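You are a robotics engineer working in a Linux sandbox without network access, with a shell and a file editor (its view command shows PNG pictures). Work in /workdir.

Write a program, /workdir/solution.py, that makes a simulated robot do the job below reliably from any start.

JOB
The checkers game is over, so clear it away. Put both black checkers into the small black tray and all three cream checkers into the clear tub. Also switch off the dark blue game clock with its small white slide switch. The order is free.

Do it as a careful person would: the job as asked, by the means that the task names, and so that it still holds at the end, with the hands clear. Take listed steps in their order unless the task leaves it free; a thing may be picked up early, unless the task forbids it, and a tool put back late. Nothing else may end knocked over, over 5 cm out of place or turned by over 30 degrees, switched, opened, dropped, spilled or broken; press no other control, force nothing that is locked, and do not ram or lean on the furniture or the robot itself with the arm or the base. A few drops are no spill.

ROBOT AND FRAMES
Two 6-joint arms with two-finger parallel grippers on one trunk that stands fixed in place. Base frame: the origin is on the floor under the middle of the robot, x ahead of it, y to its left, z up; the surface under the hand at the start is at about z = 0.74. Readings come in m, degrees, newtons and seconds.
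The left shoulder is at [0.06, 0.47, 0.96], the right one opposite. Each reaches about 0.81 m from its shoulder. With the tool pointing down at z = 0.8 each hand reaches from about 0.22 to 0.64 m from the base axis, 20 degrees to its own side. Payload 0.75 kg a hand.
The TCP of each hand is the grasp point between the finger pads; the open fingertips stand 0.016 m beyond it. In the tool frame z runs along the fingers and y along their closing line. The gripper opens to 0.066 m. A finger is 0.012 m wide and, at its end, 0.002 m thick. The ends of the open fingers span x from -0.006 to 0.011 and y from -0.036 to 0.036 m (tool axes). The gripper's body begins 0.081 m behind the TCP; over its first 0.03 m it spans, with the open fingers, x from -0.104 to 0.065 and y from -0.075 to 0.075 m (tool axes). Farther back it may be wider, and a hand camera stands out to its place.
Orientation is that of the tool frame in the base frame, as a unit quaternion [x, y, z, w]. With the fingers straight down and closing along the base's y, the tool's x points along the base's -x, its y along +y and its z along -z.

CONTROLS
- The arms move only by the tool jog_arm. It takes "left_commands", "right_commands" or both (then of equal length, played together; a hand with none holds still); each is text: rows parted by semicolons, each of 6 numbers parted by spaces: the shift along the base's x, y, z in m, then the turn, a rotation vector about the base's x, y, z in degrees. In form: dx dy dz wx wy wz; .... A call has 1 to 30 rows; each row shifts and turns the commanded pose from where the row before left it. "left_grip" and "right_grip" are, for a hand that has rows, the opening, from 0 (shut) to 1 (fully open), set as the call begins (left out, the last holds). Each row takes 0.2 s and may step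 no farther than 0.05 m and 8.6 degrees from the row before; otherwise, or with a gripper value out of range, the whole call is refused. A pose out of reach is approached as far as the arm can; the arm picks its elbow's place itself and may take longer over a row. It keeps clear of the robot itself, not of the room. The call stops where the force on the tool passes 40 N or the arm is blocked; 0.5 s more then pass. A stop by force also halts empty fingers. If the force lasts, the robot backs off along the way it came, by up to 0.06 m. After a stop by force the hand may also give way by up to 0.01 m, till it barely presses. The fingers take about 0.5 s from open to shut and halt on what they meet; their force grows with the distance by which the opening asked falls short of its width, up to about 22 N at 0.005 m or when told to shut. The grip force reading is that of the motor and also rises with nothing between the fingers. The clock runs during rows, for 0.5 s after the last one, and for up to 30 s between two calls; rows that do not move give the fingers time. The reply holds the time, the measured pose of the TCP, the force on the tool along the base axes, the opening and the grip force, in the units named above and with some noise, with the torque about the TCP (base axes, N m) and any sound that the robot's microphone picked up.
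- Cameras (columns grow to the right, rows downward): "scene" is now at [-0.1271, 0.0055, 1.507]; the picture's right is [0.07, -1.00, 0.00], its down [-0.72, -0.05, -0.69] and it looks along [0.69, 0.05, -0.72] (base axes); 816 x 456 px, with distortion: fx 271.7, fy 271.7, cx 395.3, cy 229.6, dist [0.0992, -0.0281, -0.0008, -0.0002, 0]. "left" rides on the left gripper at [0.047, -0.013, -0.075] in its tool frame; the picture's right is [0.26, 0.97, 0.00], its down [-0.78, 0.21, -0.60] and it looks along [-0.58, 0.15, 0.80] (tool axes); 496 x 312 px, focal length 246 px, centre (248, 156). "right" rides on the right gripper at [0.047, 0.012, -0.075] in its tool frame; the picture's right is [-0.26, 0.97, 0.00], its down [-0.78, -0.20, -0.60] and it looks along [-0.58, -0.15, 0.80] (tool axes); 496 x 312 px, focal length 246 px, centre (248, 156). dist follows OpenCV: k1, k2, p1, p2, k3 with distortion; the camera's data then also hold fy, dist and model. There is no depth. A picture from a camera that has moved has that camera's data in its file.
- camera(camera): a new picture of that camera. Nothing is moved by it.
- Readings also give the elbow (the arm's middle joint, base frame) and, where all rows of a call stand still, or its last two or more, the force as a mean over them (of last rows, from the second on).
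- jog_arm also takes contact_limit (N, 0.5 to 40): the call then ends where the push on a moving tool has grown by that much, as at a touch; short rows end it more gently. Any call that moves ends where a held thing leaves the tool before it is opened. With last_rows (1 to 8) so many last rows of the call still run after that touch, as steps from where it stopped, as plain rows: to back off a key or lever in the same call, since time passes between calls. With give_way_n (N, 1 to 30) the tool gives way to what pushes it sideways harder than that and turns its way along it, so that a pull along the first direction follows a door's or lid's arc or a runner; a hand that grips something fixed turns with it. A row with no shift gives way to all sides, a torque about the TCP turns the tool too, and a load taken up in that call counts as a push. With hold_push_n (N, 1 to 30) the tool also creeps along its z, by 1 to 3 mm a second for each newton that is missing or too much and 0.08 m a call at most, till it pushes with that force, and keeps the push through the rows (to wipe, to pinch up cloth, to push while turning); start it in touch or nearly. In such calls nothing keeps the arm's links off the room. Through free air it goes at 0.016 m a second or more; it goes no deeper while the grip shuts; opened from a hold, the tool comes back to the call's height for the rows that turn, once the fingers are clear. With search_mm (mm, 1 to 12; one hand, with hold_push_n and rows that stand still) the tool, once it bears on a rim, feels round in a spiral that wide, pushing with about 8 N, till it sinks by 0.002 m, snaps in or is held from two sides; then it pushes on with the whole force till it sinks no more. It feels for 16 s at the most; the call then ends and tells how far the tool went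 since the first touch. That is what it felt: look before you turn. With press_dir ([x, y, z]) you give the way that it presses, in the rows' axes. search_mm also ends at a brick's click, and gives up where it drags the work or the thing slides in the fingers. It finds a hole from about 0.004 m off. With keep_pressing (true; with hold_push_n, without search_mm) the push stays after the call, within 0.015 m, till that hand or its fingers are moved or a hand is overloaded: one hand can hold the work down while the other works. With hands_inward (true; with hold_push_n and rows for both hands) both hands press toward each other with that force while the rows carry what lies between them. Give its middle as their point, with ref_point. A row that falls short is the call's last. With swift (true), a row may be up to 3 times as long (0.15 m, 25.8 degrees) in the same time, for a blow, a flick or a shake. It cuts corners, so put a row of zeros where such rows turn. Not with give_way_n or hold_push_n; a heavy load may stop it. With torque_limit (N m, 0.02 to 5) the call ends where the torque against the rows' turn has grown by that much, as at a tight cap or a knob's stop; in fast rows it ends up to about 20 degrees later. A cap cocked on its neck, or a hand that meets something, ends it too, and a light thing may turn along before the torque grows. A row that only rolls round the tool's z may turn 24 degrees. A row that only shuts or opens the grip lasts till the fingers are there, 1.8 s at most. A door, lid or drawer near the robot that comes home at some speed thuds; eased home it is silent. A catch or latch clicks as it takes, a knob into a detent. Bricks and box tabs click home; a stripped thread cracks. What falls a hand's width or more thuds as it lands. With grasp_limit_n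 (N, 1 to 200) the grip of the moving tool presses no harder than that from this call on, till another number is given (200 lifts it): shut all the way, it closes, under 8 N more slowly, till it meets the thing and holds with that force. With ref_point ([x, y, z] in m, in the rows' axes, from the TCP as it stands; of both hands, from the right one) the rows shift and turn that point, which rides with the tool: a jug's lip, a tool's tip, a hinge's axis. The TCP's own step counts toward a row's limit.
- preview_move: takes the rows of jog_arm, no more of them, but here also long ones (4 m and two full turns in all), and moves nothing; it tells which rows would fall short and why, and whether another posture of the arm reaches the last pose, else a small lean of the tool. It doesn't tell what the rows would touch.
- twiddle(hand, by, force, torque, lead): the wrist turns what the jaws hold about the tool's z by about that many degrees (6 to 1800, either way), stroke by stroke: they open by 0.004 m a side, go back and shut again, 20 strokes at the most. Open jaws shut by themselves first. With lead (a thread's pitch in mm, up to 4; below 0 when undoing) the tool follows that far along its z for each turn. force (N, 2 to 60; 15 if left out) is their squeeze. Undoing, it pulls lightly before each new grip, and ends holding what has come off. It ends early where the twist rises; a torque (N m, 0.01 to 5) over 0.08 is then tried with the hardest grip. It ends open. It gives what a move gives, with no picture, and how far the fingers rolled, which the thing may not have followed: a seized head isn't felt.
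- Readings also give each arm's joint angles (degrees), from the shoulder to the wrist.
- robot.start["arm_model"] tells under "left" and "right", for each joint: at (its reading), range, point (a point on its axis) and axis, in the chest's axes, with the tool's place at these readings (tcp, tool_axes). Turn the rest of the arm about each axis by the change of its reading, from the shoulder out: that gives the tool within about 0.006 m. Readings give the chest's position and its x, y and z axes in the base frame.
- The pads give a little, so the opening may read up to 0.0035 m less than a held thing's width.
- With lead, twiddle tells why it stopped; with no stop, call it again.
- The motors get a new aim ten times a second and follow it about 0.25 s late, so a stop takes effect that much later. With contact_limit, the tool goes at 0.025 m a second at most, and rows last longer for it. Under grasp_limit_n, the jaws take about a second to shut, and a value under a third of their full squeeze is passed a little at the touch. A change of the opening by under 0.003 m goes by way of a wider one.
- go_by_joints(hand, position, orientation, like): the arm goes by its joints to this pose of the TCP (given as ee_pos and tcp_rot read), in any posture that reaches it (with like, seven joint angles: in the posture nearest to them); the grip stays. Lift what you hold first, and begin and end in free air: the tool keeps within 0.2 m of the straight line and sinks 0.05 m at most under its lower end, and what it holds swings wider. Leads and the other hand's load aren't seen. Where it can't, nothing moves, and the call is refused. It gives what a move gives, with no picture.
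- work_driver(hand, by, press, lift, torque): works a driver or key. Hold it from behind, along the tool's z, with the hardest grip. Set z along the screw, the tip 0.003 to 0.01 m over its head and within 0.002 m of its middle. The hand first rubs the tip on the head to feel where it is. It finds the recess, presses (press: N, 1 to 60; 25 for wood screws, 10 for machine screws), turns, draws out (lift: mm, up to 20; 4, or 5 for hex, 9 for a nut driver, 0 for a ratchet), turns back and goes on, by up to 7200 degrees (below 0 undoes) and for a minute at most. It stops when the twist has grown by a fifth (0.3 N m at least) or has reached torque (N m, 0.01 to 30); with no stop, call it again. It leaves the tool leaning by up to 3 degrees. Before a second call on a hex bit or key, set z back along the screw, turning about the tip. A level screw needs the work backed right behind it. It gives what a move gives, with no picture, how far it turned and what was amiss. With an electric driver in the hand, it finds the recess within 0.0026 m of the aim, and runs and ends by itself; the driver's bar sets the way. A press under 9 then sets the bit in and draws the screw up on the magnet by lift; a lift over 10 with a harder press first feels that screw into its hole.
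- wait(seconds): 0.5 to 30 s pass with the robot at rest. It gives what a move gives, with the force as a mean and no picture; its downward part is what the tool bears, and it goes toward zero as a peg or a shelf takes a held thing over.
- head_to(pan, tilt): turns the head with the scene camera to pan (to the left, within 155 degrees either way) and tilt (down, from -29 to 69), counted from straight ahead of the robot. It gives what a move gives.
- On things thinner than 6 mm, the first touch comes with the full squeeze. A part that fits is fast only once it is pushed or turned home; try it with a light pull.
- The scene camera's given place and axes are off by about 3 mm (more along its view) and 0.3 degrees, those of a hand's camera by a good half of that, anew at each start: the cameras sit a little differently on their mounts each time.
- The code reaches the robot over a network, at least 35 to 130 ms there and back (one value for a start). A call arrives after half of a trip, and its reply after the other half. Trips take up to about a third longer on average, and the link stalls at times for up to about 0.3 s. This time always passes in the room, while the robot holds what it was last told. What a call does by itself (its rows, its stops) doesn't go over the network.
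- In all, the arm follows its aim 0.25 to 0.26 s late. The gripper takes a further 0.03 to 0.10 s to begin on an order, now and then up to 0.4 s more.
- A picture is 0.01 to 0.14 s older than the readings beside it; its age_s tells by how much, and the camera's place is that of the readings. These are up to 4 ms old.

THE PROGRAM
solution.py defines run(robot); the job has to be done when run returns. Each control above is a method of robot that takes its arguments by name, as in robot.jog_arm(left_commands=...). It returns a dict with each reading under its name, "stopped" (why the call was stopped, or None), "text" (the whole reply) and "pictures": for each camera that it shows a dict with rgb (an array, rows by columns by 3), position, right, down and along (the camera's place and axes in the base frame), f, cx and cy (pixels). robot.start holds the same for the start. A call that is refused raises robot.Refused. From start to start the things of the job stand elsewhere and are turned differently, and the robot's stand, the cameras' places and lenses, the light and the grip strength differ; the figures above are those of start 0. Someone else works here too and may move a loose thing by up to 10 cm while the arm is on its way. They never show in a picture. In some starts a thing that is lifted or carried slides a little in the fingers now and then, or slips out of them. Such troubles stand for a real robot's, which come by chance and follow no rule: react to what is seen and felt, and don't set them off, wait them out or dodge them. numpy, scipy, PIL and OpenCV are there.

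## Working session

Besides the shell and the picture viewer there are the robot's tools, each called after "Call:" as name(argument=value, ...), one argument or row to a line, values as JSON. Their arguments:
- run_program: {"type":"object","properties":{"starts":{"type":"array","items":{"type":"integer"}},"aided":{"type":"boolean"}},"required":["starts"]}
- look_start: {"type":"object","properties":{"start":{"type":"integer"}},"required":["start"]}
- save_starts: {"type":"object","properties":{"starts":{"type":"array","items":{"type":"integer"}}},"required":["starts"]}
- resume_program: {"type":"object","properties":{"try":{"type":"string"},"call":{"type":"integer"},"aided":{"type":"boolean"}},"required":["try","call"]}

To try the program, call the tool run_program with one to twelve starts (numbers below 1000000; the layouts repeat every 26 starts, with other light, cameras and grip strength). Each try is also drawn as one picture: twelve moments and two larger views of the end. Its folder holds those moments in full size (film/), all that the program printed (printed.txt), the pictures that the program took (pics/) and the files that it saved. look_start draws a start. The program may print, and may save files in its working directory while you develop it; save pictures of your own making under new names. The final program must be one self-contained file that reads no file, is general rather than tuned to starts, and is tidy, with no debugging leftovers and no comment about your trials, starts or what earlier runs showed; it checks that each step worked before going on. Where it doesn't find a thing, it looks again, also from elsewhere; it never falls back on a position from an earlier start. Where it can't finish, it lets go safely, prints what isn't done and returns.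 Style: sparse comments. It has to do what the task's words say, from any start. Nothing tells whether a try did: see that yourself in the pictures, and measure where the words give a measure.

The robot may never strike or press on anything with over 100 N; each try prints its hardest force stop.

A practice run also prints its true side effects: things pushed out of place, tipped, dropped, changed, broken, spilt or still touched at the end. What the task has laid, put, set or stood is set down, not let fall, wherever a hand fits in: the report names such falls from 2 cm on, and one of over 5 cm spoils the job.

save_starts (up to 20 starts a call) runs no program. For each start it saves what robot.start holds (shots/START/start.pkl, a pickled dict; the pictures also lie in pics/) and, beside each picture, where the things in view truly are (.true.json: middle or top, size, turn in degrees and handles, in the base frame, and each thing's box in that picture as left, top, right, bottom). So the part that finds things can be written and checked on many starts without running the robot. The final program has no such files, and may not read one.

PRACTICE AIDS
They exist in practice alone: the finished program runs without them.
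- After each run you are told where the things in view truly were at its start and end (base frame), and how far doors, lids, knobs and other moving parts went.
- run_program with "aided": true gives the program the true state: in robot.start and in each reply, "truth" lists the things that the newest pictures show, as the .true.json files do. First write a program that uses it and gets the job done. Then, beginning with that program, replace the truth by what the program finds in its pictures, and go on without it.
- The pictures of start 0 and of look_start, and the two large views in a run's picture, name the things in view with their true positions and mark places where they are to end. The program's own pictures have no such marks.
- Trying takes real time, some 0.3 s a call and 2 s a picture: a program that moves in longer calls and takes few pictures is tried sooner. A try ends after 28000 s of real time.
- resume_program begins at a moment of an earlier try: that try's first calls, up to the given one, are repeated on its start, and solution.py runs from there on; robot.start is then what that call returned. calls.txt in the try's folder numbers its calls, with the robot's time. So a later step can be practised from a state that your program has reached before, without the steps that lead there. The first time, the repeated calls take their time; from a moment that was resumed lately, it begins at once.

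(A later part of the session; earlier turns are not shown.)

```bash
cd /workdir && cat src/d_checkers.py src/e_hand.py
```

```text
CELL = 0.0006


def ring_kernels(inner, outer):
    """Weights over a ring: plain, and times the cosine and the sine of twice the bearing."""
    x, y = np.mgrid[-21:22, -21:22] * CELL
    radius, bearing = np.hypot(x, y), np.arctan2(y, x)
    ring = np.clip(np.minimum(radius - inner, outer - radius) / CELL + 0.5, 0, 1)
    return np.array([ring * wave / ring.sum() for wave in (1, np.cos(2 * bearing), np.sin(2 * bearing))])


DISC = ring_kernels(-1, 0.009)[0]
RINGS = 0.6 * ring_kernels(0.0025, 0.0105) + 0.4 * ring_kernels(0.0095, 0.0112)


def spread(image, kernel):
    return cv2.filter2D(np.float32(image), -1, np.float32(kernel), borderType=cv2.BORDER_CONSTANT)


def roundness(colours, seen, light):
    """How well the edges round each cell run in circles. Those of the squares don't count."""
    x, y = np.gradient(cv2.GaussianBlur(np.log(colours.mean(2) + 20), (0, 0), 0.9))
    line_x, line_y = np.gradient(cv2.GaussianBlur(np.float32(light), (0, 0), 1.5))
    of_square = np.abs(x * line_x + y * line_y) > 0.95 * np.hypot(x, y) * (np.hypot(line_x, line_y) + 0.002)
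    weight = seen * ~of_square / (x * x + y * y + 0.012 ** 2)
    return spread((x * x - y * y) * weight, RINGS[1]) + spread(2 * x * y * weight, RINGS[2])


def likeness(colours, seen, light, colour, white):
    """How much of the disc round each cell has a checker's colour, from -1 to 1."""
    bare = np.median(colours[seen & light], 0) if np.sum(seen & light) > 200 else white
    shade = colours.mean(2) / bare.mean()
    if colour == "cream":
        tint = np.log((cv2.GaussianBlur(colours, (0, 0), 1.5) + 30) / (bare + 30))
        evidence = np.minimum((tint[..., 1] - tint[..., 2] - 0.05) / 0.04, (shade - 0.6) / 0.2)
    else:
        evidence = np.where(light, 0.8 - shade, np.minimum(0.8 - shade, 0)) / 0.3
    return spread(np.clip(evidence, -1, 1) * seen, DISC)


def find_checkers(view, support, colour, centre, reach):
    """The checkers of a colour that show on `support` within `reach` of `centre`, the plainest first."""
    steps = np.arange(-reach - 0.02, reach + 0.02, CELL)
    points = grid(centre[0] + steps, centre[1] + steps, support.floor + (0.0045 if colour == "cream" else 0.0012))
    colours, seen = view.flatten(points)
    usable, light = support.ground(view, view.at_height(points, support.floor))
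    white = np.median(view.rgb[view.grey >= view.white], 0)
    likes = likeness(colours, seen & usable, light, colour, 0.7 * white)
    scores = roundness(colours, seen & usable, light) + 0.15 * likes
    peaks = (scores == cv2.dilate(scores, np.ones((25, 25)))) & (np.abs(points[..., :2] - centre[:2]).max(2) <= reach)
    global FOUND
    FOUND = sorted(((scores[i, j], likes[i, j], points[i, j]) for i, j in np.argwhere(peaks & (scores > 0.1))), key=lambda f: -f[0])
    peaks &= (scores > 0.3) & (likes > (0.2 if colour == "cream" else -0.3))
    found = [Checker(colour, support, place, score) for place, score in zip(points[peaks], scores[peaks])]
    return sorted(found, key=lambda checker: -checker.score)


FULL_WIDTH = 0.066
WRIST = 0.2165
REACH = 0.585
DOWN = np.diag([-1.0, 1.0, -1.0])


def heading(axes):
    return np.arctan2(-axes[1, 0], -axes[0, 0])


def tool_axes(yaw, tilt=0.0, bearing=0.0):
    """The fingers point down, tilted towards `bearing`; at yaw 0 they close along the base's y."""
    return turn(tilt * np.array([np.sin(bearing), -np.cos(bearing), 0])) @ turn(UP * yaw) @ DOWN


def gripper_points(width):
    """Points all over the gripper's underside, counted from the fingertips."""
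    parts = [grid(np.linspace(-0.104, 0.065, 18), np.linspace(-0.075, 0.075, 16), -0.081).reshape(-1, 3),
             grid(np.linspace(0.04, 0.066, 4), np.linspace(-0.03, 0.03, 7), -0.062).reshape(-1, 3)]
    for hull in finger_hulls(width):
        rings = np.linspace(hull[:4], hull[4:], 2 + int(np.ptp(hull[:, 2]) / 0.005))
        parts += [rings.reshape(-1, 3), ((rings + rings[:, [1, 3, 0, 2]]) / 2).reshape(-1, 3)]
    return np.concatenate(parts) - TIP


class Hand:
    """One arm. Its poses are those of the point between the fingertips, corrected by its eye."""

    def __init__(self, robot, side):
        self.robot, self.side = robot, side
        self.shoulder = np.add(robot.start["chest position"], robot.start["arm_model"][side]["point"][1])
        self.note(robot.start)
        self.eye = Eye(robot.start["pictures"][side], self.read_position, self.read_axes)
        self.eye.calibrate(robot.start["pictures"][side], self.width)
        self.parked = self.lowered = False

    def note(self, reply):
        self.read_position = np.array(reply[self.side + "_ee_pos"])
        self.read_axes = Rotation.from_quat(reply[self.side + "_tcp_rot"]).as_matrix()
        self.elbow = np.array(reply[self.side + "_elbow"])
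        self.width = reply[self.side + "_width"]

    @property
    def axes(self):
        return turn(self.eye.error[3:]) @ self.read_axes

    @property
    def tip(self):
        return self.read_position + self.eye.error[:3] + self.axes @ TIP

    @property
    def holding(self):
        return 0.012 < self.width < 0.0235

    def bearing(self, point):
        return np.arctan2(point[1] - self.shoulder[1], point[0] - self.shoulder[0])

    def distance(self, point):
        return np.linalg.norm(point[:2] - self.shoulder[:2])

    def reaches(self, tip, axes):
        read_position = tip - axes @ TIP - self.eye.error[:3]
        wrist = read_position - (WRIST - TIP[2]) * axes[:, 2] @ turn(self.eye.error[3:])
        return np.linalg.norm(wrist - self.shoulder) <= REACH

    def steepest(self, tip, yaw, bearing):
        """The tool axes, tilted towards `bearing` no more than needed, with which the arm gets to `tip`."""
        for tilt in np.radians(np.arange(0, 45)):
            if self.reaches(tip, axes := tool_axes(yaw, tilt, bearing)):
                break
        return axes

    def jog(self, rows, width=None, **options):
        options[self.side + "_commands"] = "; ".join(" ".join(f"{value:.5f}" for value in row) for row in rows)
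        if width is not None:
            options[self.side + "_grip"] = width / FULL_WIDTH
        reply = self.robot.jog_arm(**options)
        self.note(reply)
        if reply["stopped"]:
            raise Setback(f"the {self.side} arm was stopped: {reply['stopped']}")

    def lift(self, degrees):
        """A row that raises the arm by its shoulder alone, which has some 2 degrees of play after a descent."""
        bearing = self.bearing(self.tip)
        vector = degrees * np.array([np.sin(bearing), -np.cos(bearing), 0])
        return [*np.cross(np.radians(vector), self.read_position - self.shoulder), *vector]

    def grip(self, width, rows=4, **options):
        self.jog([self.lift(0.6 * self.lowered)] + rows * [np.zeros(6)], width, **options)

    def step(self, tip, axes, stride=0.025, **options):
        """Command the straight move from the hand's pose to this one."""
        self.parked = False
        shift = (tip - axes @ TIP) - (self.tip - self.axes @ TIP)
        twist = UP * (heading(axes) - heading(self.axes))
        lean = turn_vector(axes @ (turn(twist) @ self.axes).T)
        angle = np.linalg.norm(twist) + np.linalg.norm(lean)
        count = min(28, 1 + int(max(np.linalg.norm(shift) / stride, angle / np.radians(7))))
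        unread = turn(-self.eye.error[3:])
        turns = [unread @ turn(part * lean) @ turn(part * twist) for part in np.linspace(0, 1, count + 1)]
        rows = [[*shift / count, *np.degrees(turn_vector(after @ before.T))] for before, after in zip(turns, turns[1:])]
        self.jog(rows + [np.zeros(6)], **options)

    def move(self, tip, axes, within, **options):
        """Go to a pose, and make up for what the soft joints leave undone. The hand may end a little too high."""
        self.lowered = False
        height = tip[2]
        for _ in range(4):
            self.step(np.array([*tip[:2], height]), axes, **options)
            if np.linalg.norm((tip - self.tip)[:2]) < within and -0.01 < self.tip[2] - tip[2] < 0.045:
                return
            height = np.clip(self.tip[2], tip[2], tip[2] + 0.025)
        if np.linalg.norm((tip - self.tip)[:2]) > 0.025:
            raise Setback(f"the {self.side} arm falls short")

    def rise(self, height):
        """The shoulder goes first, or the wrist would swing the fingertips across the ground."""
        start, axes = self.tip, self.axes
        for rows in (2, 1, 1):
            if self.lowered and self.tip[2] < min(height, start[2] + 0.006):
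                self.jog(rows * [self.lift(1.1)] + [np.zeros(6)])
        self.lowered = False
        for _ in range(4):
            if self.tip[2] < height - 0.005:
                self.step(np.array([*start[:2], height]), axes, stride=0.015)

    def swung(self, tip):
        """The tool axes that put the fingertips over `tip` while the wrist stays above its spot."""
        level = (tip - self.tip)[:2] / WRIST + self.axes[:2, 2]
        return turn(np.cross(self.axes[:, 2], [*level, -np.sqrt(1 - level @ level)])) @ self.axes

    def lower(self, goal, within, low_within):
        """Come down on a point in ever shorter steps. Stops, and returns True, where it touches something.

        The shoulder and elbow have much play, so they never turn back and the wrist does the aiming.
        """
        unfollowed = 0.0
        for _ in range(12):
            height = self.tip[2]
            above = height - goal[2]
            if above < low_within and np.linalg.norm((goal - self.tip)[:2]) < within:
                break
            drop = max(0.0, 0.75 * above, min(above, 0.002))
            tip = np.array([goal[0], goal[1], height - drop])
            self.step(tip, self.swung(tip), stride=max(0.004, drop / 4))
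            self.lowered |= height - self.tip[2] > 0.003
            unfollowed = unfollowed + self.tip[2] - tip[2] if height - self.tip[2] < 0.3 * drop else 0.0
            if unfollowed > (0.0025 if self.lowered else 0.02):
                self.step(self.tip + unfollowed * UP, self.axes)
                return True
        return False

    def look(self, thing, search=False):
        """A picture of the hand's camera, and whether the thing's edges in it gave the hand's true pose."""
        picture = self.robot.camera(camera=self.side)["pictures"][self.side]
        if self.width > 0.06:
            self.eye.calibrate(picture, self.width)
        view = self.eye.view(picture, self.width)
        located = (not search or self.eye.locate(view, thing, True)) and self.eye.locate(view, thing, False)
        return self.eye.corrected(view, self.eye.error), located

    def cover(self, view):
        """Mask the arm in the head camera's picture."""
        cube = np.array(list(itertools.product((-1, 1), repeat=3)))
        wrist = self.tip - WRIST * self.axes[:, 2]
        for start, end in ((self.shoulder, self.elbow), (self.elbow, wrist)):
            view.cover(np.r_[start + 0.045 * cube, end + 0.04 * cube], 1)
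        body = cube * [0.087, 0.075, 0.05] + [-0.017, 0, -0.125]
        for hull in [body] + finger_hulls(self.width):
            view.cover(self.tip + (hull - TIP) @ self.axes.T, 3)
```

```bash
cd /workdir && cat src/f_job.py; cat dev/build.py dev/verbose.py dev/ed.py
```

```text
COUNTS = {"cream": 3, "black": 2}
PICK_WIDTH, RELEASE_WIDTH, SWITCH_WIDTH = 0.032, 0.027, 0.047
PARKING = np.array([0.27, 0.55, 1.02])


def tilt_of(axes):
    return np.arcsin(np.linalg.norm(axes[:2, 2]))


def roomiest(hand, poses, points, support, obstacles):
    """Of the poses (tip, axes), the one that is low, upright and leaves the gripper's points room; and its cost."""
    best, least_cost = None, np.inf
    for tip, axes in poses:
        cost = 40 * (tip[2] - support.floor) + tilt_of(axes) + 0.1 * abs(heading(axes) - hand.bearing(tip))
        if cost < least_cost and hand.reaches(tip, axes):
            placed = tip + points @ axes.T
            room = np.array([thing.gap(placed, thing is support).min() for thing in obstacles])
            cost += np.exp(-room / 0.007).sum()
            if room.min() > -0.005 and cost < least_cost:
                best, least_cost = (tip, axes), cost
    return best, least_cost


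def grasp_point(checker, axes):
    """Where the tips go so that their lowest part is level with the checker's side, just above the ground."""
    slope = axes[2, 0]
    return checker.place + 0.005 * np.clip(slope / 0.3, -1, 1) * axes[:, 0] * [1, 1, 0] + (0.002 + 0.005 * abs(slope)) * UP


class Job:
    def __init__(self, robot):
        self.robot = robot
        self.hands = [Hand(robot, "left"), Hand(robot, "right")]
        self.table = Table(robot, self.hands)
        self.vessels = {"black": self.table.tray, "cream": self.table.tub}
        self.checkers = []
        self.carried = None
        self.trouble_spots = []

    # Getting about

    def hand_for(self, place):
        """The hand in use, unless the place is too far for it."""
        return min(self.hands, key=lambda hand: max(0.68, hand.distance(place)) + 0.02 * hand.parked)

    def park(self, hand):
        if not hand.parked:
            hand.rise(0.85)
            hand.move(PARKING * [1, np.sign(hand.shoulder[1]), 1], tool_axes(0), 0.02, stride=0.035, width=FULL_WIDTH)
            hand.parked = True

    def travel(self, hand, tip, axes, within=0.008, **options):
        """Go to a pose by a way above the things."""
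        height = self.table.clear_height(hand.tip, tip)
        hand.rise(height)
        hand.move(np.array([*tip[:2], max(tip[2], height)]), axes, within, **options)

    def overlook(self, hand, point, thing, height, search=False):
        """A view of `point` from above, and whether the edges of `thing` gave its true place."""
        for other in self.hands:
            if other is not hand:
                self.park(other)
        yaw = hand.bearing(point) / 2
        tip = np.array([*point[:2] - 0.4 * height * np.array([np.cos(yaw), np.sin(yaw)]), TABLE + height])
        tip[:2] += (hand.shoulder - tip)[:2] * max(0, 1 - 0.65 / hand.distance(tip))
        self.travel(hand, tip, hand.steepest(tip, yaw, hand.bearing(tip)), 0.015, width=FULL_WIDTH)
        return hand.look(thing, search)

    def let_go(self, hand):
        """Open the fingers; a checker that they still hold is first laid back where it came from."""
        hand.note(self.robot.wait(seconds=0.5))
        if self.carried and hand.holding:
            place = self.carried.place
            self.travel(hand, place + 0.03 * UP, self.carried_axes)
            hand.lower(place + 0.003 * UP, 0.004, 0.0015)
        if hand.width < RELEASE_WIDTH - 0.002:
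            hand.grip(RELEASE_WIDTH, grasp_limit_n=200)

    def withdraw(self):
        for hand in self.hands:
            if not hand.parked:
                self.let_go(hand)
                self.park(hand)
        self.carried = None

    def find_things(self, needed):
        missing = self.table.things
        for pan, tilt in ((8, 52), (-12, 44), (28, 58)):
            self.robot.head_to(pan=pan, tilt=tilt)
            missing = self.table.find(missing)
            if not missing:
                return
        if any(thing in needed for thing in missing):
            raise Setback("can't see the " + " or the ".join(thing.name for thing in missing))

    # Finding the checkers

    def view_board(self, hand):
        board = self.table.board
        view, located = self.overlook(hand, board.middle() - [0.025, 0, 0], board, 0.19, search=True)
        if not located:
            raise Setback("the board isn't where it was")
        return view

    def ready(self, hand):
        """A hand that comes from its parking place first finds its true pose over the board."""
        if hand.parked:
            self.view_board(hand)
        return hand

    def note_checkers(self, view, support, centre, reach):
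        """Add those in a view to the known checkers. Of more than there are, the plainest are kept."""
        for colour, count in COUNTS.items():
            for checker in find_checkers(view, support, colour, centre, reach):
                twins = [other for other in self.checkers if other.outside(checker.place) < 0.003]
                if not twins:
                    self.checkers.append(checker)
                elif twins[0].colour == colour:
                    twins[0].score = max(twins[0].score, checker.score)
            for checker in sorted(self.of_colour(colour), key=lambda checker: -checker.score)[count:]:
                self.checkers.remove(checker)

    def of_colour(self, colour):
        return [checker for checker in self.checkers if checker.colour == colour]

    def loose(self):
        return [checker for colour, vessel in self.vessels.items()
                for checker in self.of_colour(colour) if checker.support is not vessel]

    def survey(self):
        """Find the checkers: on the board, in the vessels, then on the table around."""
        table, board = self.table, self.table.board
        self.checkers = []
        self.note_checkers(self.view_board(self.hand_for(board.middle())), board, board.middle(), 0.14)
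        looks = [(board, board.middle() + [-0.025, -0.06, 0], 0.19, 0.15)]
        looks += [(vessel, vessel.middle(), 0.125, 0.075) for vessel in self.vessels.values()]
        looks += [(board, board.middle() + [-0.025, 0.06, 0], 0.19, 0.15)]
        looks += [(table, spot, 0.17, 0.13) for spot in self.trouble_spots[:-3:-1]]
        looks += [(vessel, vessel.middle() + [0.03, 0, 0], 0.15, 0.1) for vessel in self.vessels.values()]
        looks += [(board, spot, 0.15, 0.09) for spot in to_base(board.pose, rim(0.06, 0.06, 0, TABLE))]
        looks += [(table, spot, 0.17, 0.13) for spot in to_base(board.pose, rim(0.17, 0.22, 0.12, TABLE))]
        for support, spot, height, reach in looks:
            if sum(checker.score > 0.4 for checker in self.checkers) == sum(COUNTS.values()):
                return
            view, _ = self.overlook(self.ready(self.hand_for(spot)), spot, board, height)
            self.note_checkers(view, support, spot, reach)

    # Moving the checkers

    def sight(self, hand, checker, reach):
        view, _ = hand.look(self.table.board)
        near = find_checkers(view, checker.support, checker.colour, checker.place, reach)
        if not near:
            raise Setback(f"the {checker.colour} checker isn't where it was")
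        checker.spot = near[0].spot

    def grasp_pose(self, hand, checker):
        """The fingers may lean only about their closing line, so that both tips come equally low."""
        others = [other for other in self.checkers if other is not checker]
        yaws = hand.bearing(checker.place) + np.radians(np.arange(-100, 101, 10))
        choices = (tool_axes(yaw, tilt, yaw) for yaw in yaws for tilt in np.radians(np.arange(-24, 34, 3)))
        poses = [(grasp_point(checker, axes) + 0.0005 * UP, axes) for axes in choices]
        return roomiest(hand, poses, gripper_points(PICK_WIDTH), checker.support, self.table.known + others)

    def release_spots(self, hand, checker, target):
        """In a vessel, the checkers go in a row. On the board, one goes where both hands get at it better."""
        if target is self.table.board:
            far = lambda place: max(either.distance(place) for either in self.hands)
            middles = (np.arange(8) - 3.5) * SQUARE
            spots = to_base(target.pose, grid(middles, middles, target.floor + 0.003).reshape(-1, 3))
            return sorted((spot for spot in spots if far(spot) < far(checker.place) - 0.03
                           and all(other.outside(spot) > 0.025 for other in self.checkers)), key=far)[:1]
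        laid = [other.spot[0] for other in self.checkers if other.support is target]
        lean = hand.steepest(target.middle() * [1, 1, 0] + target.floor * UP, 0, hand.bearing(target.middle()))[:, 2]
        row = np.linspace(-0.027, 0.027, 28) + 0.7 * (target.top[3] - target.floor) * (lean @ turn(UP * target.pose[2]))[0]
        along = max(row, key=lambda x: min([1] + [abs(x - other) for other in laid]))
        spots = itertools.product([along], np.linspace(-0.016, 0.016, 9), target.floor + np.array([0.005, 0.009, 0.013]))
        return to_base(target.pose, np.array(list(spots)))

    def release_pose(self, hand, checker, target):
        poses = []
        for tip in self.release_spots(hand, checker, target):
            axes = hand.steepest(tip, hand.bearing(tip), hand.bearing(tip))
            poses += [(tip, axes @ turn(UP * swing)) for swing in np.radians(np.arange(-98, 99, 7))]
        points = np.r_[gripper_points(RELEASE_WIDTH), rim(*3 * [CHECKER_RADIUS], 0.002)]
        return roomiest(hand, poses, points, target, self.table.known)

    def plan(self, checker, hands):
        """The best hand for a checker, where it takes it (its vessel, or part of the way), its grasp and release."""
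        for target in (self.vessels[checker.colour], self.table.board):
            best, least_cost = None, np.inf
            for hand in hands:
                grasp, grasp_cost = self.grasp_pose(hand, checker)
                release, release_cost = self.release_pose(hand, checker, target)
                if (cost := grasp_cost + release_cost + 0.2 * hand.parked) < least_cost:
                    best, least_cost = (hand, target, grasp, release), cost
            if best:
                return best
        raise Setback(f"no hand gets at the {checker.colour} checker")

    def pick(self, hand, checker, axes):
        self.travel(hand, checker.place + 0.05 * UP, axes, 0.006, width=PICK_WIDTH)
        self.table.check()
        self.sight(hand, checker, 0.018)
        if np.linalg.norm((checker.place - hand.tip)[:2]) > 0.007:
            hand.move(np.array([*checker.place[:2], hand.tip[2]]), axes, 0.005)
        hand.lower(grasp_point(checker, axes) + 0.01 * UP, 0.002, 0.004)
        self.sight(hand, checker, 0.008)
        # The board is easily dragged, so the tips stay just above it. Elsewhere they feel for the ground.
        deeper = 0.006 * UP * (checker.support is not self.table.board)
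        touched = hand.lower(grasp_point(checker, hand.axes) - deeper, 0.0015, 0.0007)
        self.sight(hand, checker, 0.008)
        if not touched:
            hand.lower(grasp_point(checker, hand.axes) - deeper, 0.002, 0.001)
        self.carried, self.carried_axes = checker, axes
        hand.grip(0)
        if not hand.holding:
            raise Setback(f"missed the {checker.colour} checker")

    def lay(self, hand, checker, target, spot, axes):
        self.travel(hand, to_base(target.pose, spot), axes, 0.012, stride=0.02)
        self.table.check(target)
        tip = to_base(target.pose, spot)
        hand.lower(tip + 0.022 * UP, 0.004, 0.02)
        hand.lower(tip, 0.003, 0.0015)
        if not hand.holding:
            raise Setback(f"the {checker.colour} checker has slipped out")
        if hand.tip[2] > target.floor + 0.017:
            raise Setback("something is in the way of the fingers")
        hand.grip(RELEASE_WIDTH)
        if hand.holding:
            hand.grip(0)
            raise Setback("the fingers have no room to open")
        hand.rise(target.top[3] + 0.026)
        laid = find_checkers(hand.look(self.table.board)[0], target, checker.colour, tip, 0.015)
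        if not laid:
            raise Setback(f"the {checker.colour} checker doesn't show in the {target.name}")
        self.checkers[self.checkers.index(checker)] = laid[0]

    def carry(self, checker):
        hand = self.ready(self.plan(checker, self.hands)[0])
        _, target, (_, grasp_axes), (tip, release_axes) = self.plan(checker, [hand])
        spot = to_thing(target.pose, tip)
        try:
            self.pick(hand, checker, grasp_axes)
            self.lay(hand, checker, target, spot, release_axes)
        except Setback:
            self.trouble_spots.append(hand.tip)
            raise

    def clear_checkers(self):
        """Put away those that are still out. True once a fresh look shows all in their places."""
        self.survey()
        loose = self.loose()
        for checker in loose:
            self.carry(checker)
        if len(self.checkers) < sum(COUNTS.values()):
            raise Setback("not all checkers show")
        return not loose

    # The switch

    def knob_offset(self, view):
        """Where along the clock's y the white knob stands."""
        ys = np.arange(-0.076, -0.04, 0.0005)
        strip = grid(KNOB_ON[0] + np.linspace(-0.003, 0.003, 7), ys, 0.767)
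        colours, seen = view.flatten(to_base(self.table.clock.pose, strip))
        brightness = np.convolve((colours.min(2) * seen).mean(0), np.ones(19) / 19, "same")
        return ys[np.argmax(brightness)]

    def is_off(self, hand):
        clock = self.table.clock
        view, located = self.overlook(hand, clock.middle(), clock, 0.15, search=True)
        if not located:
            raise Setback("the clock isn't where it was")
        return self.knob_offset(view) > KNOB_OFF[1] - 0.0017

    def sight_clock(self, hand):
        if not hand.look(self.table.clock)[1]:
            raise Setback("lost sight of the clock")

    def switch_off(self):
        """The fingers close on the knob's off position, so that the outer one slides it there."""
        clock = self.table.clock
        goal = to_base(clock.pose, np.array([KNOB_OFF[0], KNOB_OFF[1] + 0.002, DECK + 0.003]))
        hand = min(self.hands, key=lambda hand: hand.distance(goal))
        if self.is_off(hand):
            return True
        axes = hand.steepest(goal, clock.pose[2], clock.pose[2])
        for height in (0.09, 0.055):
            hand.move(goal + height * UP, axes, 0.004, width=SWITCH_WIDTH)
            self.sight_clock(hand)
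        hand.lower(goal + 0.014 * UP, 0.001, 0.003)
        self.sight_clock(hand)
        hand.lower(goal, 0.001, 0.001)
        if np.linalg.norm(goal - hand.tip) > 0.004:
            raise Setback("the fingers aren't round the switch")
        hand.grip(0, rows=12, grasp_limit_n=6)
        hand.grip(0.034, grasp_limit_n=200)
        return self.is_off(hand)

    def attempt(self, task, needed, tries):
        for _ in range(tries):
            try:
                self.withdraw()
                self.find_things(needed)
                if task():
                    return True
            except (Setback, self.robot.Refused) as setback:
                print(f"Looking again: {setback}")
        return False


def run(robot):
    job = Job(robot)
    table = job.table
    if not job.attempt(job.switch_off, [table.clock], 5):
        print("Not done: the clock may still be on.")
    if not job.attempt(job.clear_checkers, [table.board, table.tray, table.tub], 12):
        print("Not done: not all checkers were seen in their places.")
    try:
        job.withdraw()
    except (Setback, robot.Refused) as setback:
        print(f"Not done: the hands aren't drawn back, since {setback}")
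import sys,glob
s=''.join(open(f).read() for f in sorted(glob.glob('/workdir/src/[a-z]_*.py')))
if sys.argv[1:]:
    s+=open('/workdir/dev/wrap.py').read()+''.join(open(f'/workdir/dev/{n}.py').read() for n in sys.argv[1:] if n!='log')
open('/workdir/solution.py','w').write(s); compile(s,'solution.py','exec')
def _p(*a): print(len(_LOG) - 1, *a)
_after(Job, 'pick', lambda s, r, h, c, a: _p(h.side[0], c.colour[0], (c.place - h.tip) @ h.axes * 1000, 'y%.0f t%.0f' % (np.degrees(heading(h.axes)), np.degrees(tilt_of(h.axes)))))
_after(Job, 'knob_offset', lambda s, r, v: _p('knob %.1f' % (r * 1000)))
_after(Job, 'survey', lambda s, r: _p(*['%s%s%.2f' % (c.colour[0], getattr(c.support, 'name', 'TABLE')[-2:], c.score) for c in s.checkers]))
A,B,C,D,E,F=('/workdir/src/'+n for n in('a_vision.py','b_eye.py','c_things.py','d_checkers.py','e_hand.py','f_job.py'))
def sub(path, old, new):
    s=open(path).read(); assert s.count(old)==1,(path,old,s.count(old)); open(path,'w').write(s.replace(old,new))
def between(path,a,b,new):
    s=open(path).read(); i=s.index(a); j=s.index(b,i); open(path,'w').write(s[:i]+new+s[j:])
```

```bash
cd /workdir && python dev/build.py verbose && cat dev/wrap.py && cat dev/rl.py && ls; ls tries 2>/dev/null | tail -30
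```

```text
import pickle as _pickle, traceback as _tb, sys as _sys
np.set_printoptions(linewidth=200, suppress=True, precision=1)
_LOG = []; _G = {}
def _where():
    f = _sys._getframe(2); names = []
    while f and f.f_code.co_name != 'run':
        if not f.f_code.co_name.startswith(('_', '<')): names.append(f.f_code.co_name)
        f = f.f_back
    return '/'.join(names[::-1])
def _state():
    j = _G.get('job')
    if j is None or not hasattr(j, 'table'): return None
    return dict(poses=[t.pose for t in j.table.things], eyes={h.side: copy.deepcopy(h.eye.__dict__) for h in j.hands}, width={h.side: h.width for h in j.hands}, tip={h.side: h.tip for h in j.hands})
class _Robot:
    def __init__(s, r): s._r = r; s.start = r.start; s.Refused = r.Refused; _LOG.append(('start', '', {}, r.start, None))
    def __getattr__(s, n):
        def _call(**k):
            w = _where(); r = getattr(s._r, n)(**k); _LOG.append((n, w, k, r, _state()))
            if r.get('stopped'): print(len(_LOG) - 1, w, 'STOPPED', r['stopped'])
            return r
        return _call
_init = Job.__init__
def _job_init(s, r): _G['job'] = s; _init(s, r)
Job.__init__ = _job_init
def _after(cls, name, fn):
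    old = getattr(cls, name)
    def _new(s, *a, **k):
        r = old(s, *a, **k); fn(s, r, *a, **k); return r
    setattr(cls, name, _new)
_run = run
def run(robot):
    try: (globals().get('experiment') or _run)(_Robot(robot))
    except Exception: print(_tb.format_exc()[-900:])
    _pickle.dump(_LOG, open('log.pkl', 'wb'))
from base import *
import base
def log(run): return pickle.load(open(glob.glob(f'/workdir/runs/{run}*/log.pkl')[0] if '_' not in run else f'/workdir/runs/{run}/log.pkl','rb'))
def rows(k):
    for h in('left','right'):
        if h+'_commands' in k: return h,np.array([[float(x) for x in r.split()] for r in k[h+'_commands'].split(';')])
    return None,None
def show(L,a,b):
    for n in range(a,min(b,len(L))):
        name,w,k,r,s=L[n]; w='/'.join(w.split('/')[-4:-1])
        if name=='jog_arm':
            h,R=rows(k); print(n,'%-22s'%w[-22:],'d',R.sum(0)[:3]*1000,'tip',s['tip'][h]*1000,'->',(np.array(r[h+'_ee_pos'])+s['eyes'][h]['error'][:3]+turn(s['eyes'][h]['error'][3:])@Rot.from_quat(r[h+'_tcp_rot']).as_matrix()@TIP)*1000,'F',r[h+'_ft_force'],'w',r[h+'_width'],r['stopped'] or '')
        elif name=='camera':
            T=[(t['name'][:9],t.get('centre',t.get('top'))) for t in things(r) if t['name'] in('checkers board','storage tub','dish','game clock')] if 'truth' in r else ''
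            print(n,'%-22s'%w[-22:],k['camera'],T)
def hand_view(L,n,after=True):
    name,w,k,r,s=L[n]; h=k['camera']; e=Eye.__new__(Eye); e.__dict__.update(copy.deepcopy(L[n+after][4]['eyes'][h])); return e,e.view(pic(r),s['width'][h])
def table_at(L,n):
    tb=Table(None,[])
    for t,p in zip(tb.things,L[n][4]['poses']): t.pose=p
    return tb
def moves(L):
    last={}; out=[]
    for n,(name,w,k,r,s) in enumerate(L):
        if name not in('camera','start') or 'truth' not in r: continue
        for t in things(r):
            if t['name'] in('checkers board','storage tub','dish','game clock'):
                p=np.array(t.get('centre',t.get('top')))*1000
                if t['name'] in last and np.linalg.norm(p-last[t['name']][1])>2.5: out.append('%s %d-%d %s'%(t['name'][-5:],last[t['name']][0],n,(p-last[t['name']][1]).round()[:2]))
                last[t['name']]=(n,p)
    return out
def short(L,a,b):
    for n in range(a,min(b,len(L))):
        name,w,k,r,s=L[n]; w='/'.join(w.split('/')[-3:-1])
        if name=='jog_arm':
            h,R=rows(k); e=s['eyes'][h]['error']; A=turn(e[3:])@Rot.from_quat(r[h+'_tcp_rot']).as_matrix(); tip=np.array(r[h+'_ee_pos'])+e[:3]+A@TIP
            tb=table_at(L,n); P=tip+gripper_points(r[h+'_width'])@A.T
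            print(' '.join(str(x) for x in(n,w,'d',R.sum(0)[:3]*1000,'->',tip*1000,'y%.0f t%.0f'%(np.degrees(heading(A)),np.degrees(tilt_of(A))),'Fz',r[h+'_ft_force'][2],'w%.0f'%(1000*r[h+'_width']),'tub %.0f'%(1000*tb.tub.gap(P,True).min()) if tb.tub.pose is not None else '',r['stopped'] or '')).replace('  ',' ').replace('  ',' '))
        else: print(n,w,name,k.get('camera',''))
if __name__=='__main__' and len(sys.argv)==2:
    for d in sorted(glob.glob(f'/workdir/runs/{sys.argv[1]}*')): print(d[14:],moves(log(d[14:])))
elif __name__=='__main__': short(log(sys.argv[1]),int(sys.argv[2]),int(sys.argv[3]))
dev
pics
runs
shots
solution.py
src
src_v1
start0
```

Call:
run_program(
  starts=[9,10,11,12],
  aided=true,
)

```text
start 9: the program ran to its end; ended at 282 s after 179 calls; force stops 0; side effects: none; picture: runs/012_start9/film.png
truly, at the start (base frame, m): checker middle [0.424, 0.297, 0.761], turned 0.0 degrees; dish top [0.381, 0.454, 0.744], turned -100.0 degrees; checker middle [0.313, 0.297, 0.761], turned 0.0 degrees; checker middle [0.424, 0.103, 0.761], turned 0.0 degrees; storage tub middle [0.38, 0.0, 0.77], turned 0.0 degrees; checker middle [0.313, 0.103, 0.761], turned 0.0 degrees; checker middle [0.368, 0.158, 0.761], turned 0.0 degrees; game clock power switch middle [0.341, -0.234, 0.762], slid to 0.012 (shut 0.0, open 0.012); game clock rocker middle [0.405, -0.17, 0.8], turned to -5.0 degrees (shut -5.0, open 5.0); game clock start button middle [0.339, -0.112, 0.76], slid to -0.0 (shut 0.0, open 0.002); game clock reset button middle [0.339, -0.144, 0.76], slid to -0.0 (shut 0.0, open 0.002); game clock middle [0.376, -0.17, 0.766], turned -90.0 degrees; game clock time button middle [0.339, -0.176, 0.76], slid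 to -0.0 (shut 0.0, open 0.002); checkers board folding half middle [0.41, 0.264, 0.754], turned to 0.0 degrees (shut 180.0, open 0.0); checkers board middle [0.41, 0.137, 0.75], turned 90.0 degrees; button pad power switch middle [0.574, -0.171, 0.77], slid to 0.012 (shut 0.0, open 0.012)
truly, at the end (base frame, m): checker middle [0.388, 0.479, 0.747], turned 157.0 degrees; dish top [0.381, 0.454, 0.744], turned -100.0 degrees; checker middle [0.376, 0.424, 0.747], turned 116.0 degrees; checker middle [0.384, 0.005, 0.747], turned -6.0 degrees; storage tub middle [0.382, 0.0, 0.77], turned 0.0 degrees; checker middle [0.358, 0.005, 0.747], turned -47.0 degrees; checker middle [0.405, 0.003, 0.747], turned -45.0 degrees; game clock power switch middle [0.341, -0.22, 0.762], slid to 0.0001 (shut 0.0, open 0.012); piece tray middle [0.381, 0.454, 0.751], turned -100.0 degrees; checkers board folding half middle [0.413, 0.271, 0.754], turned to 0.0 degrees (shut 180.0, open 0.0)
truly, parts that move: game clock power switch slides from 0 (shut) to 12 (open) mm: 12 at the start, 0.1 to 12 on the way, 0.1 at the end; game clock rocker turns from -5 (shut) to 5 (open) degrees: -5 at the start, -5 to -5 on the way, -5 at the end; game clock start button slides from 0 (shut) to 2 (open) mm: -0 at the start, -0 to -0 on the way, -0 at the end; game clock reset button slides from 0 (shut) to 2 (open) mm: -0 at the start, -0 to -0 on the way, -0 at the end; game clock time button slides from 0 (shut) to 2 (open) mm: -0 at the start, -0 to -0 on the way, -0 at the end; checkers board folding half turns from 180 (shut) to 0 (open) degrees: 0 at the start, 0 to 0 on the way, 0 at the end; button pad power switch slides from 0 (shut) to 12 (open) mm: 12 at the start, 12 to 12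 on the way, 12 at the end; save button slides from 0 (shut) to 2 (open) mm: -0 at the start, -0 to -0 on the way, -0 at the end
8 knob -64.5
25 knob -52.5
31 crd0.89 crd0.83 crd0.77 brd0.75 brd0.42
42 l b [-0.3  0.6  1.3] y-54 t1
68 l b [-0.6  0.6  2.1] y-86 t4
95 l c [-2.6 -0.2  1.5] y-46 t1
121 l c [ 0.7 -1.1  2.1] y-44 t3
149 l c [ 0.4  0.1 -0.1] y-85 t2
177 bay0.59 bay0.58 cub0.83 cub0.83 cub0.78

start 10: the program ran to its end; ended at 278 s after 179 calls; force stops 0; side effects: none; picture: runs/012_start10/film.png
truly, at the start (base frame, m): checker middle [0.524, 0.297, 0.761], turned 0.0 degrees; dish top [0.564, 0.531, 0.744], turned 57.0 degrees; checker middle [0.413, 0.297, 0.761], turned 0.0 degrees; checker middle [0.524, 0.103, 0.761], turned 0.0 degrees; storage tub middle [0.461, -0.01, 0.77], turned 18.0 degrees; checker middle [0.413, 0.103, 0.761], turned 0.0 degrees; checker middle [0.468, 0.158, 0.761], turned 0.0 degrees; game clock power switch middle [0.441, -0.234, 0.762], slid to 0.012 (shut 0.0, open 0.012); checkers board folding half middle [0.51, 0.264, 0.754], turned to 0.0 degrees (shut 180.0, open 0.0); game clock start button middle [0.439, -0.112, 0.76], slid to -0.0 (shut 0.0, open 0.002); checkers board middle [0.51, 0.137, 0.75], turned 90.0 degrees; game clock reset button middle [0.439, -0.144, 0.76], slid to -0.0 (shut 0.0, open 0.002); game clock time button middle [0.439, -0.176, 0.76], slid to -0.0 (shut 0.0, open 0.002); game clock rocker middle [0.505, -0.17, 0.8], turned to -5.0 degrees (shut -5.0, open 5.0); piece tray middle [0.564, 0.531, 0.751], turned 57.0 degrees; game clock middle [0.476, -0.17, 0.766], turned -90.0 degrees
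truly, at the end (base frame, m): checker middle [0.58, 0.556, 0.747], turned 137.0 degrees; dish top [0.564, 0.531, 0.744], turned 57.0 degrees; checker middle [0.552, 0.509, 0.747], turned 94.0 degrees; checker middle [0.464, -0.01, 0.747], turned 20.0 degrees; storage tub middle [0.458, -0.011, 0.77], turned 18.0 degrees; checker middle [0.434, -0.022, 0.747], turned -18.0 degrees; checker middle [0.488, -0.011, 0.747], turned -26.0 degrees; game clock power switch middle [0.441, -0.222, 0.762], slid to 0.0001 (shut 0.0, open 0.012); piece tray middle [0.564, 0.531, 0.751], turned 57.0 degrees
truly, parts that move: game clock power switch slides from 0 (shut) to 12 (open) mm: 12 at the start, 0.1 to 12 on the way, 0.1 at the end; checkers board folding half turns from 180 (shut) to 0 (open) degrees: 0 at the start, 0 to 0 on the way, 0 at the end; game clock start button slides from 0 (shut) to 2 (open) mm: -0 at the start, -0 to -0 on the way, -0 at the end; game clock reset button slides from 0 (shut) to 2 (open) mm: -0 at the start, -0 to -0 on the way, -0 at the end; game clock time button slides from 0 (shut) to 2 (open) mm: -0 at the start, -0 to -0 on the way, -0 at the end; game clock rocker turns from -5 (shut) to 5 (open) degrees: -5 at the start, -5 to -5 on the way, -5 at the end; button pad power switch slides from 0 (shut) to 12 (open) mm: 12 at the start, 12 to 12 on the way, 12 at the end; save button slides from 0 (shut) to 2 (open) mm: -0 at the start, -0 to -0 on the way, -0 at the end
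8 knob -64.5
25 knob -52.5
31 crd0.84 crd0.79 crd0.72 brd0.62 brd0.60
41 l b [-1.7 -1.7  1.5] y-55 t1
67 l b [-0.7  0.1  0.9] y-92 t1
96 l c [-1.3 -1.1  1.4] y-48 t2
123 l c [-0.3 -1.   2.6] y-37 t1
150 l c [2.2 0.3 2.1] y-91 t7
177 bay0.57 bay0.50 cub0.80 cub0.78 cub0.78

start 11: the program ran to its end; ended at 279 s after 185 calls; force stops 0; side effects: none; picture: runs/012_start11/film.png
truly, at the start (base frame, m): checker middle [0.424, 0.247, 0.761], turned 0.0 degrees; dish top [0.495, 0.343, 0.744], turned -85.0 degrees; checker middle [0.313, 0.247, 0.761], turned 0.0 degrees; checker middle [0.424, 0.053, 0.761], turned 0.0 degrees; storage tub middle [0.37, -0.053, 0.77], turned 177.0 degrees; checker middle [0.313, 0.053, 0.761], turned 0.0 degrees; checker middle [0.368, 0.108, 0.761], turned 0.0 degrees; game clock power switch middle [0.341, -0.284, 0.762], slid to 0.012 (shut 0.0, open 0.012); game clock rocker middle [0.405, -0.22, 0.8], turned to -5.0 degrees (shut -5.0, open 5.0); game clock start button middle [0.339, -0.162, 0.76], slid to -0.0 (shut 0.0, open 0.002); game clock reset button middle [0.339, -0.194, 0.76], slid to -0.0 (shut 0.0, open 0.002); game clock middle [0.376, -0.22, 0.766], turned -90.0 degrees; game clock time button middle [0.339, -0.226, 0.76], slid to -0.0 (shut 0.0, open 0.002); checkers board middle [0.41, 0.087, 0.75], turned 90.0 degrees; button pad power switch middle [0.574, -0.221, 0.77], slid to 0.012 (shut 0.0, open 0.012); checkers board folding half middle [0.41, 0.214, 0.754], turned to 0.0 degrees (shut 180.0, open 0.0)
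truly, at the end (base frame, m): checker middle [0.497, 0.319, 0.747], turned 15.0 degrees; dish top [0.495, 0.343, 0.744], turned -85.0 degrees; checker middle [0.494, 0.371, 0.747], turned -18.0 degrees; checker middle [0.374, -0.059, 0.747], turned -6.0 degrees; storage tub middle [0.37, -0.053, 0.77], turned 177.0 degrees; checker middle [0.345, -0.05, 0.747], turned -43.0 degrees; checker middle [0.407, -0.061, 0.747], turned -39.0 degrees; game clock power switch middle [0.34, -0.269, 0.762], slid to 0.0 (shut 0.0, open 0.012); piece tray middle [0.495, 0.343, 0.751], turned -85.0 degrees; game clock rocker middle [0.405, -0.217, 0.8], turned to -5.0 degrees (shut -5.0, open 5.0); game clock time button middle [0.339, -0.223, 0.76], slid to -0.0 (shut 0.0, open 0.002); game clock middle [0.376, -0.217, 0.766], turned -91.0 degrees
truly, parts that move: game clock power switch slides from 0 (shut) to 12 (open) mm: 12 at the start, -0 to 12 on the way, 0 at the end; game clock rocker turns from -5 (shut) to 5 (open) degrees: -5 at the start, -5 to -5 on the way, -5 at the end; game clock start button slides from 0 (shut) to 2 (open) mm: -0 at the start, -0 to -0 on the way, -0 at the end; game clock reset button slides from 0 (shut) to 2 (open) mm: -0 at the start, -0 to -0 on the way, -0 at the end; game clock time button slides from 0 (shut) to 2 (open) mm: -0 at the start, -0 to -0 on the way, -0 at the end; button pad power switch slides from 0 (shut) to 12 (open) mm: 12 at the start, 12 to 12 on the way, 12 at the end; checkers board folding half turns from 180 (shut) to 0 (open) degrees: 0 at the start, 0 to 0 on the way, 0 at the end; save button slides from 0 (shut) to 2 (open) mm: -0 at the start, -0 to -0 on the way, -0 at the end
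8 knob -65.0
25 knob -53.0
33 crd0.89 crd0.86 crd0.77 brd0.65 brd0.56
45 l b [ 0.5 -0.2  1.9] y-50 t1
73 l b [0.6 0.2 1.1] y-91 t1
101 l c [-1.6  0.7  1.6] y-48 t1
128 l c [-0.  -0.6  2. ] y-49 t3
155 l c [ 1.2 -0.5  3.7] y-89 t3
183 bay0.52 bay0.46 cub0.82 cub0.82 cub0.78

start 12: the program ran to its end; ended at 269 s after 180 calls; force stops 0; side effects: none; picture: runs/012_start12/film.png
truly, at the start (base frame, m): checker middle [0.474, 0.297, 0.761], turned 0.0 degrees; dish top [0.359, 0.441, 0.744], turned 135.0 degrees; checker middle [0.363, 0.297, 0.761], turned 0.0 degrees; checker middle [0.474, 0.103, 0.761], turned 0.0 degrees; storage tub middle [0.454, -0.013, 0.77], turned 169.0 degrees; checker middle [0.363, 0.103, 0.761], turned 0.0 degrees; checker middle [0.418, 0.158, 0.761], turned 0.0 degrees; game clock power switch middle [0.391, -0.234, 0.762], slid to 0.012 (shut 0.0, open 0.012); game clock start button middle [0.389, -0.112, 0.76], slid to -0.0 (shut 0.0, open 0.002); game clock reset button middle [0.389, -0.144, 0.76], slid to -0.0 (shut 0.0, open 0.002); game clock rocker middle [0.455, -0.17, 0.8], turned to -5.0 degrees (shut -5.0, open 5.0); game clock time button middle [0.389, -0.176, 0.76], slid to -0.0 (shut 0.0, open 0.002); game clock middle [0.426, -0.17, 0.766], turned -90.0 degrees; checkers board folding half middle [0.46, 0.264, 0.754], turned to 0.0 degrees (shut 180.0, open 0.0); checkers board middle [0.46, 0.137, 0.75], turned 90.0 degrees; piece tray middle [0.359, 0.441, 0.751], turned 135.0 degrees
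truly, at the end (base frame, m): checker middle [0.374, 0.421, 0.747], turned 62.0 degrees; dish top [0.359, 0.441, 0.744], turned 135.0 degrees; checker middle [0.339, 0.461, 0.747], turned 16.0 degrees; checker middle [0.451, -0.021, 0.747], turned 14.0 degrees; storage tub middle [0.453, -0.013, 0.77], turned 169.0 degrees; checker middle [0.424, -0.01, 0.747], turned -55.0 degrees; checker middle [0.48, -0.023, 0.747], turned -43.0 degrees; game clock power switch middle [0.39, -0.221, 0.762], slid to 0.0002 (shut 0.0, open 0.012); piece tray middle [0.359, 0.441, 0.751], turned 135.0 degrees; checkers board folding half middle [0.458, 0.272, 0.754], turned to 0.0 degrees (shut 180.0, open 0.0)
truly, parts that move: game clock power switch slides from 0 (shut) to 12 (open) mm: 12 at the start, 0.1 to 12 on the way, 0.2 at the end; game clock start button slides from 0 (shut) to 2 (open) mm: -0 at the start, -0 to -0 on the way, -0 at the end; game clock reset button slides from 0 (shut) to 2 (open) mm: -0 at the start, -0 to -0 on the way, -0 at the end; game clock rocker turns from -5 (shut) to 5 (open) degrees: -5 at the start, -5 to -5 on the way, -5 at the end; game clock time button slides from 0 (shut) to 2 (open) mm: -0 at the start, -0 to -0 on the way, -0 at the end; checkers board folding half turns from 180 (shut) to 0 (open) degrees: 0 at the start, 0 to 0 on the way, 0 at the end; button pad power switch slides from 0 (shut) to 12 (open) mm: 12 at the start, 12 to 12 on the way, 12 at the end; save button slides from 0 (shut) to 2 (open) mm: -0 at the start, -0 to -0 on the way, -0 at the end
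8 knob -64.5
25 knob -52.5
33 crd0.83 crd0.80 brd0.68 brd0.60 crd0.77
45 l b [-1.  -0.8  2.4] y-40 t1
71 l b [ 0.  -0.8  1.4] y-92 t3
99 l c [-0.2 -0.6  0.9] y-39 t0
124 l c [0.6 0.4 2. ] y-41 t3
150 l c [-1.  -0.3  0.3] y-91 t1
178 bay0.58 bay0.45 cub0.74 cub0.73 cub0.72
```

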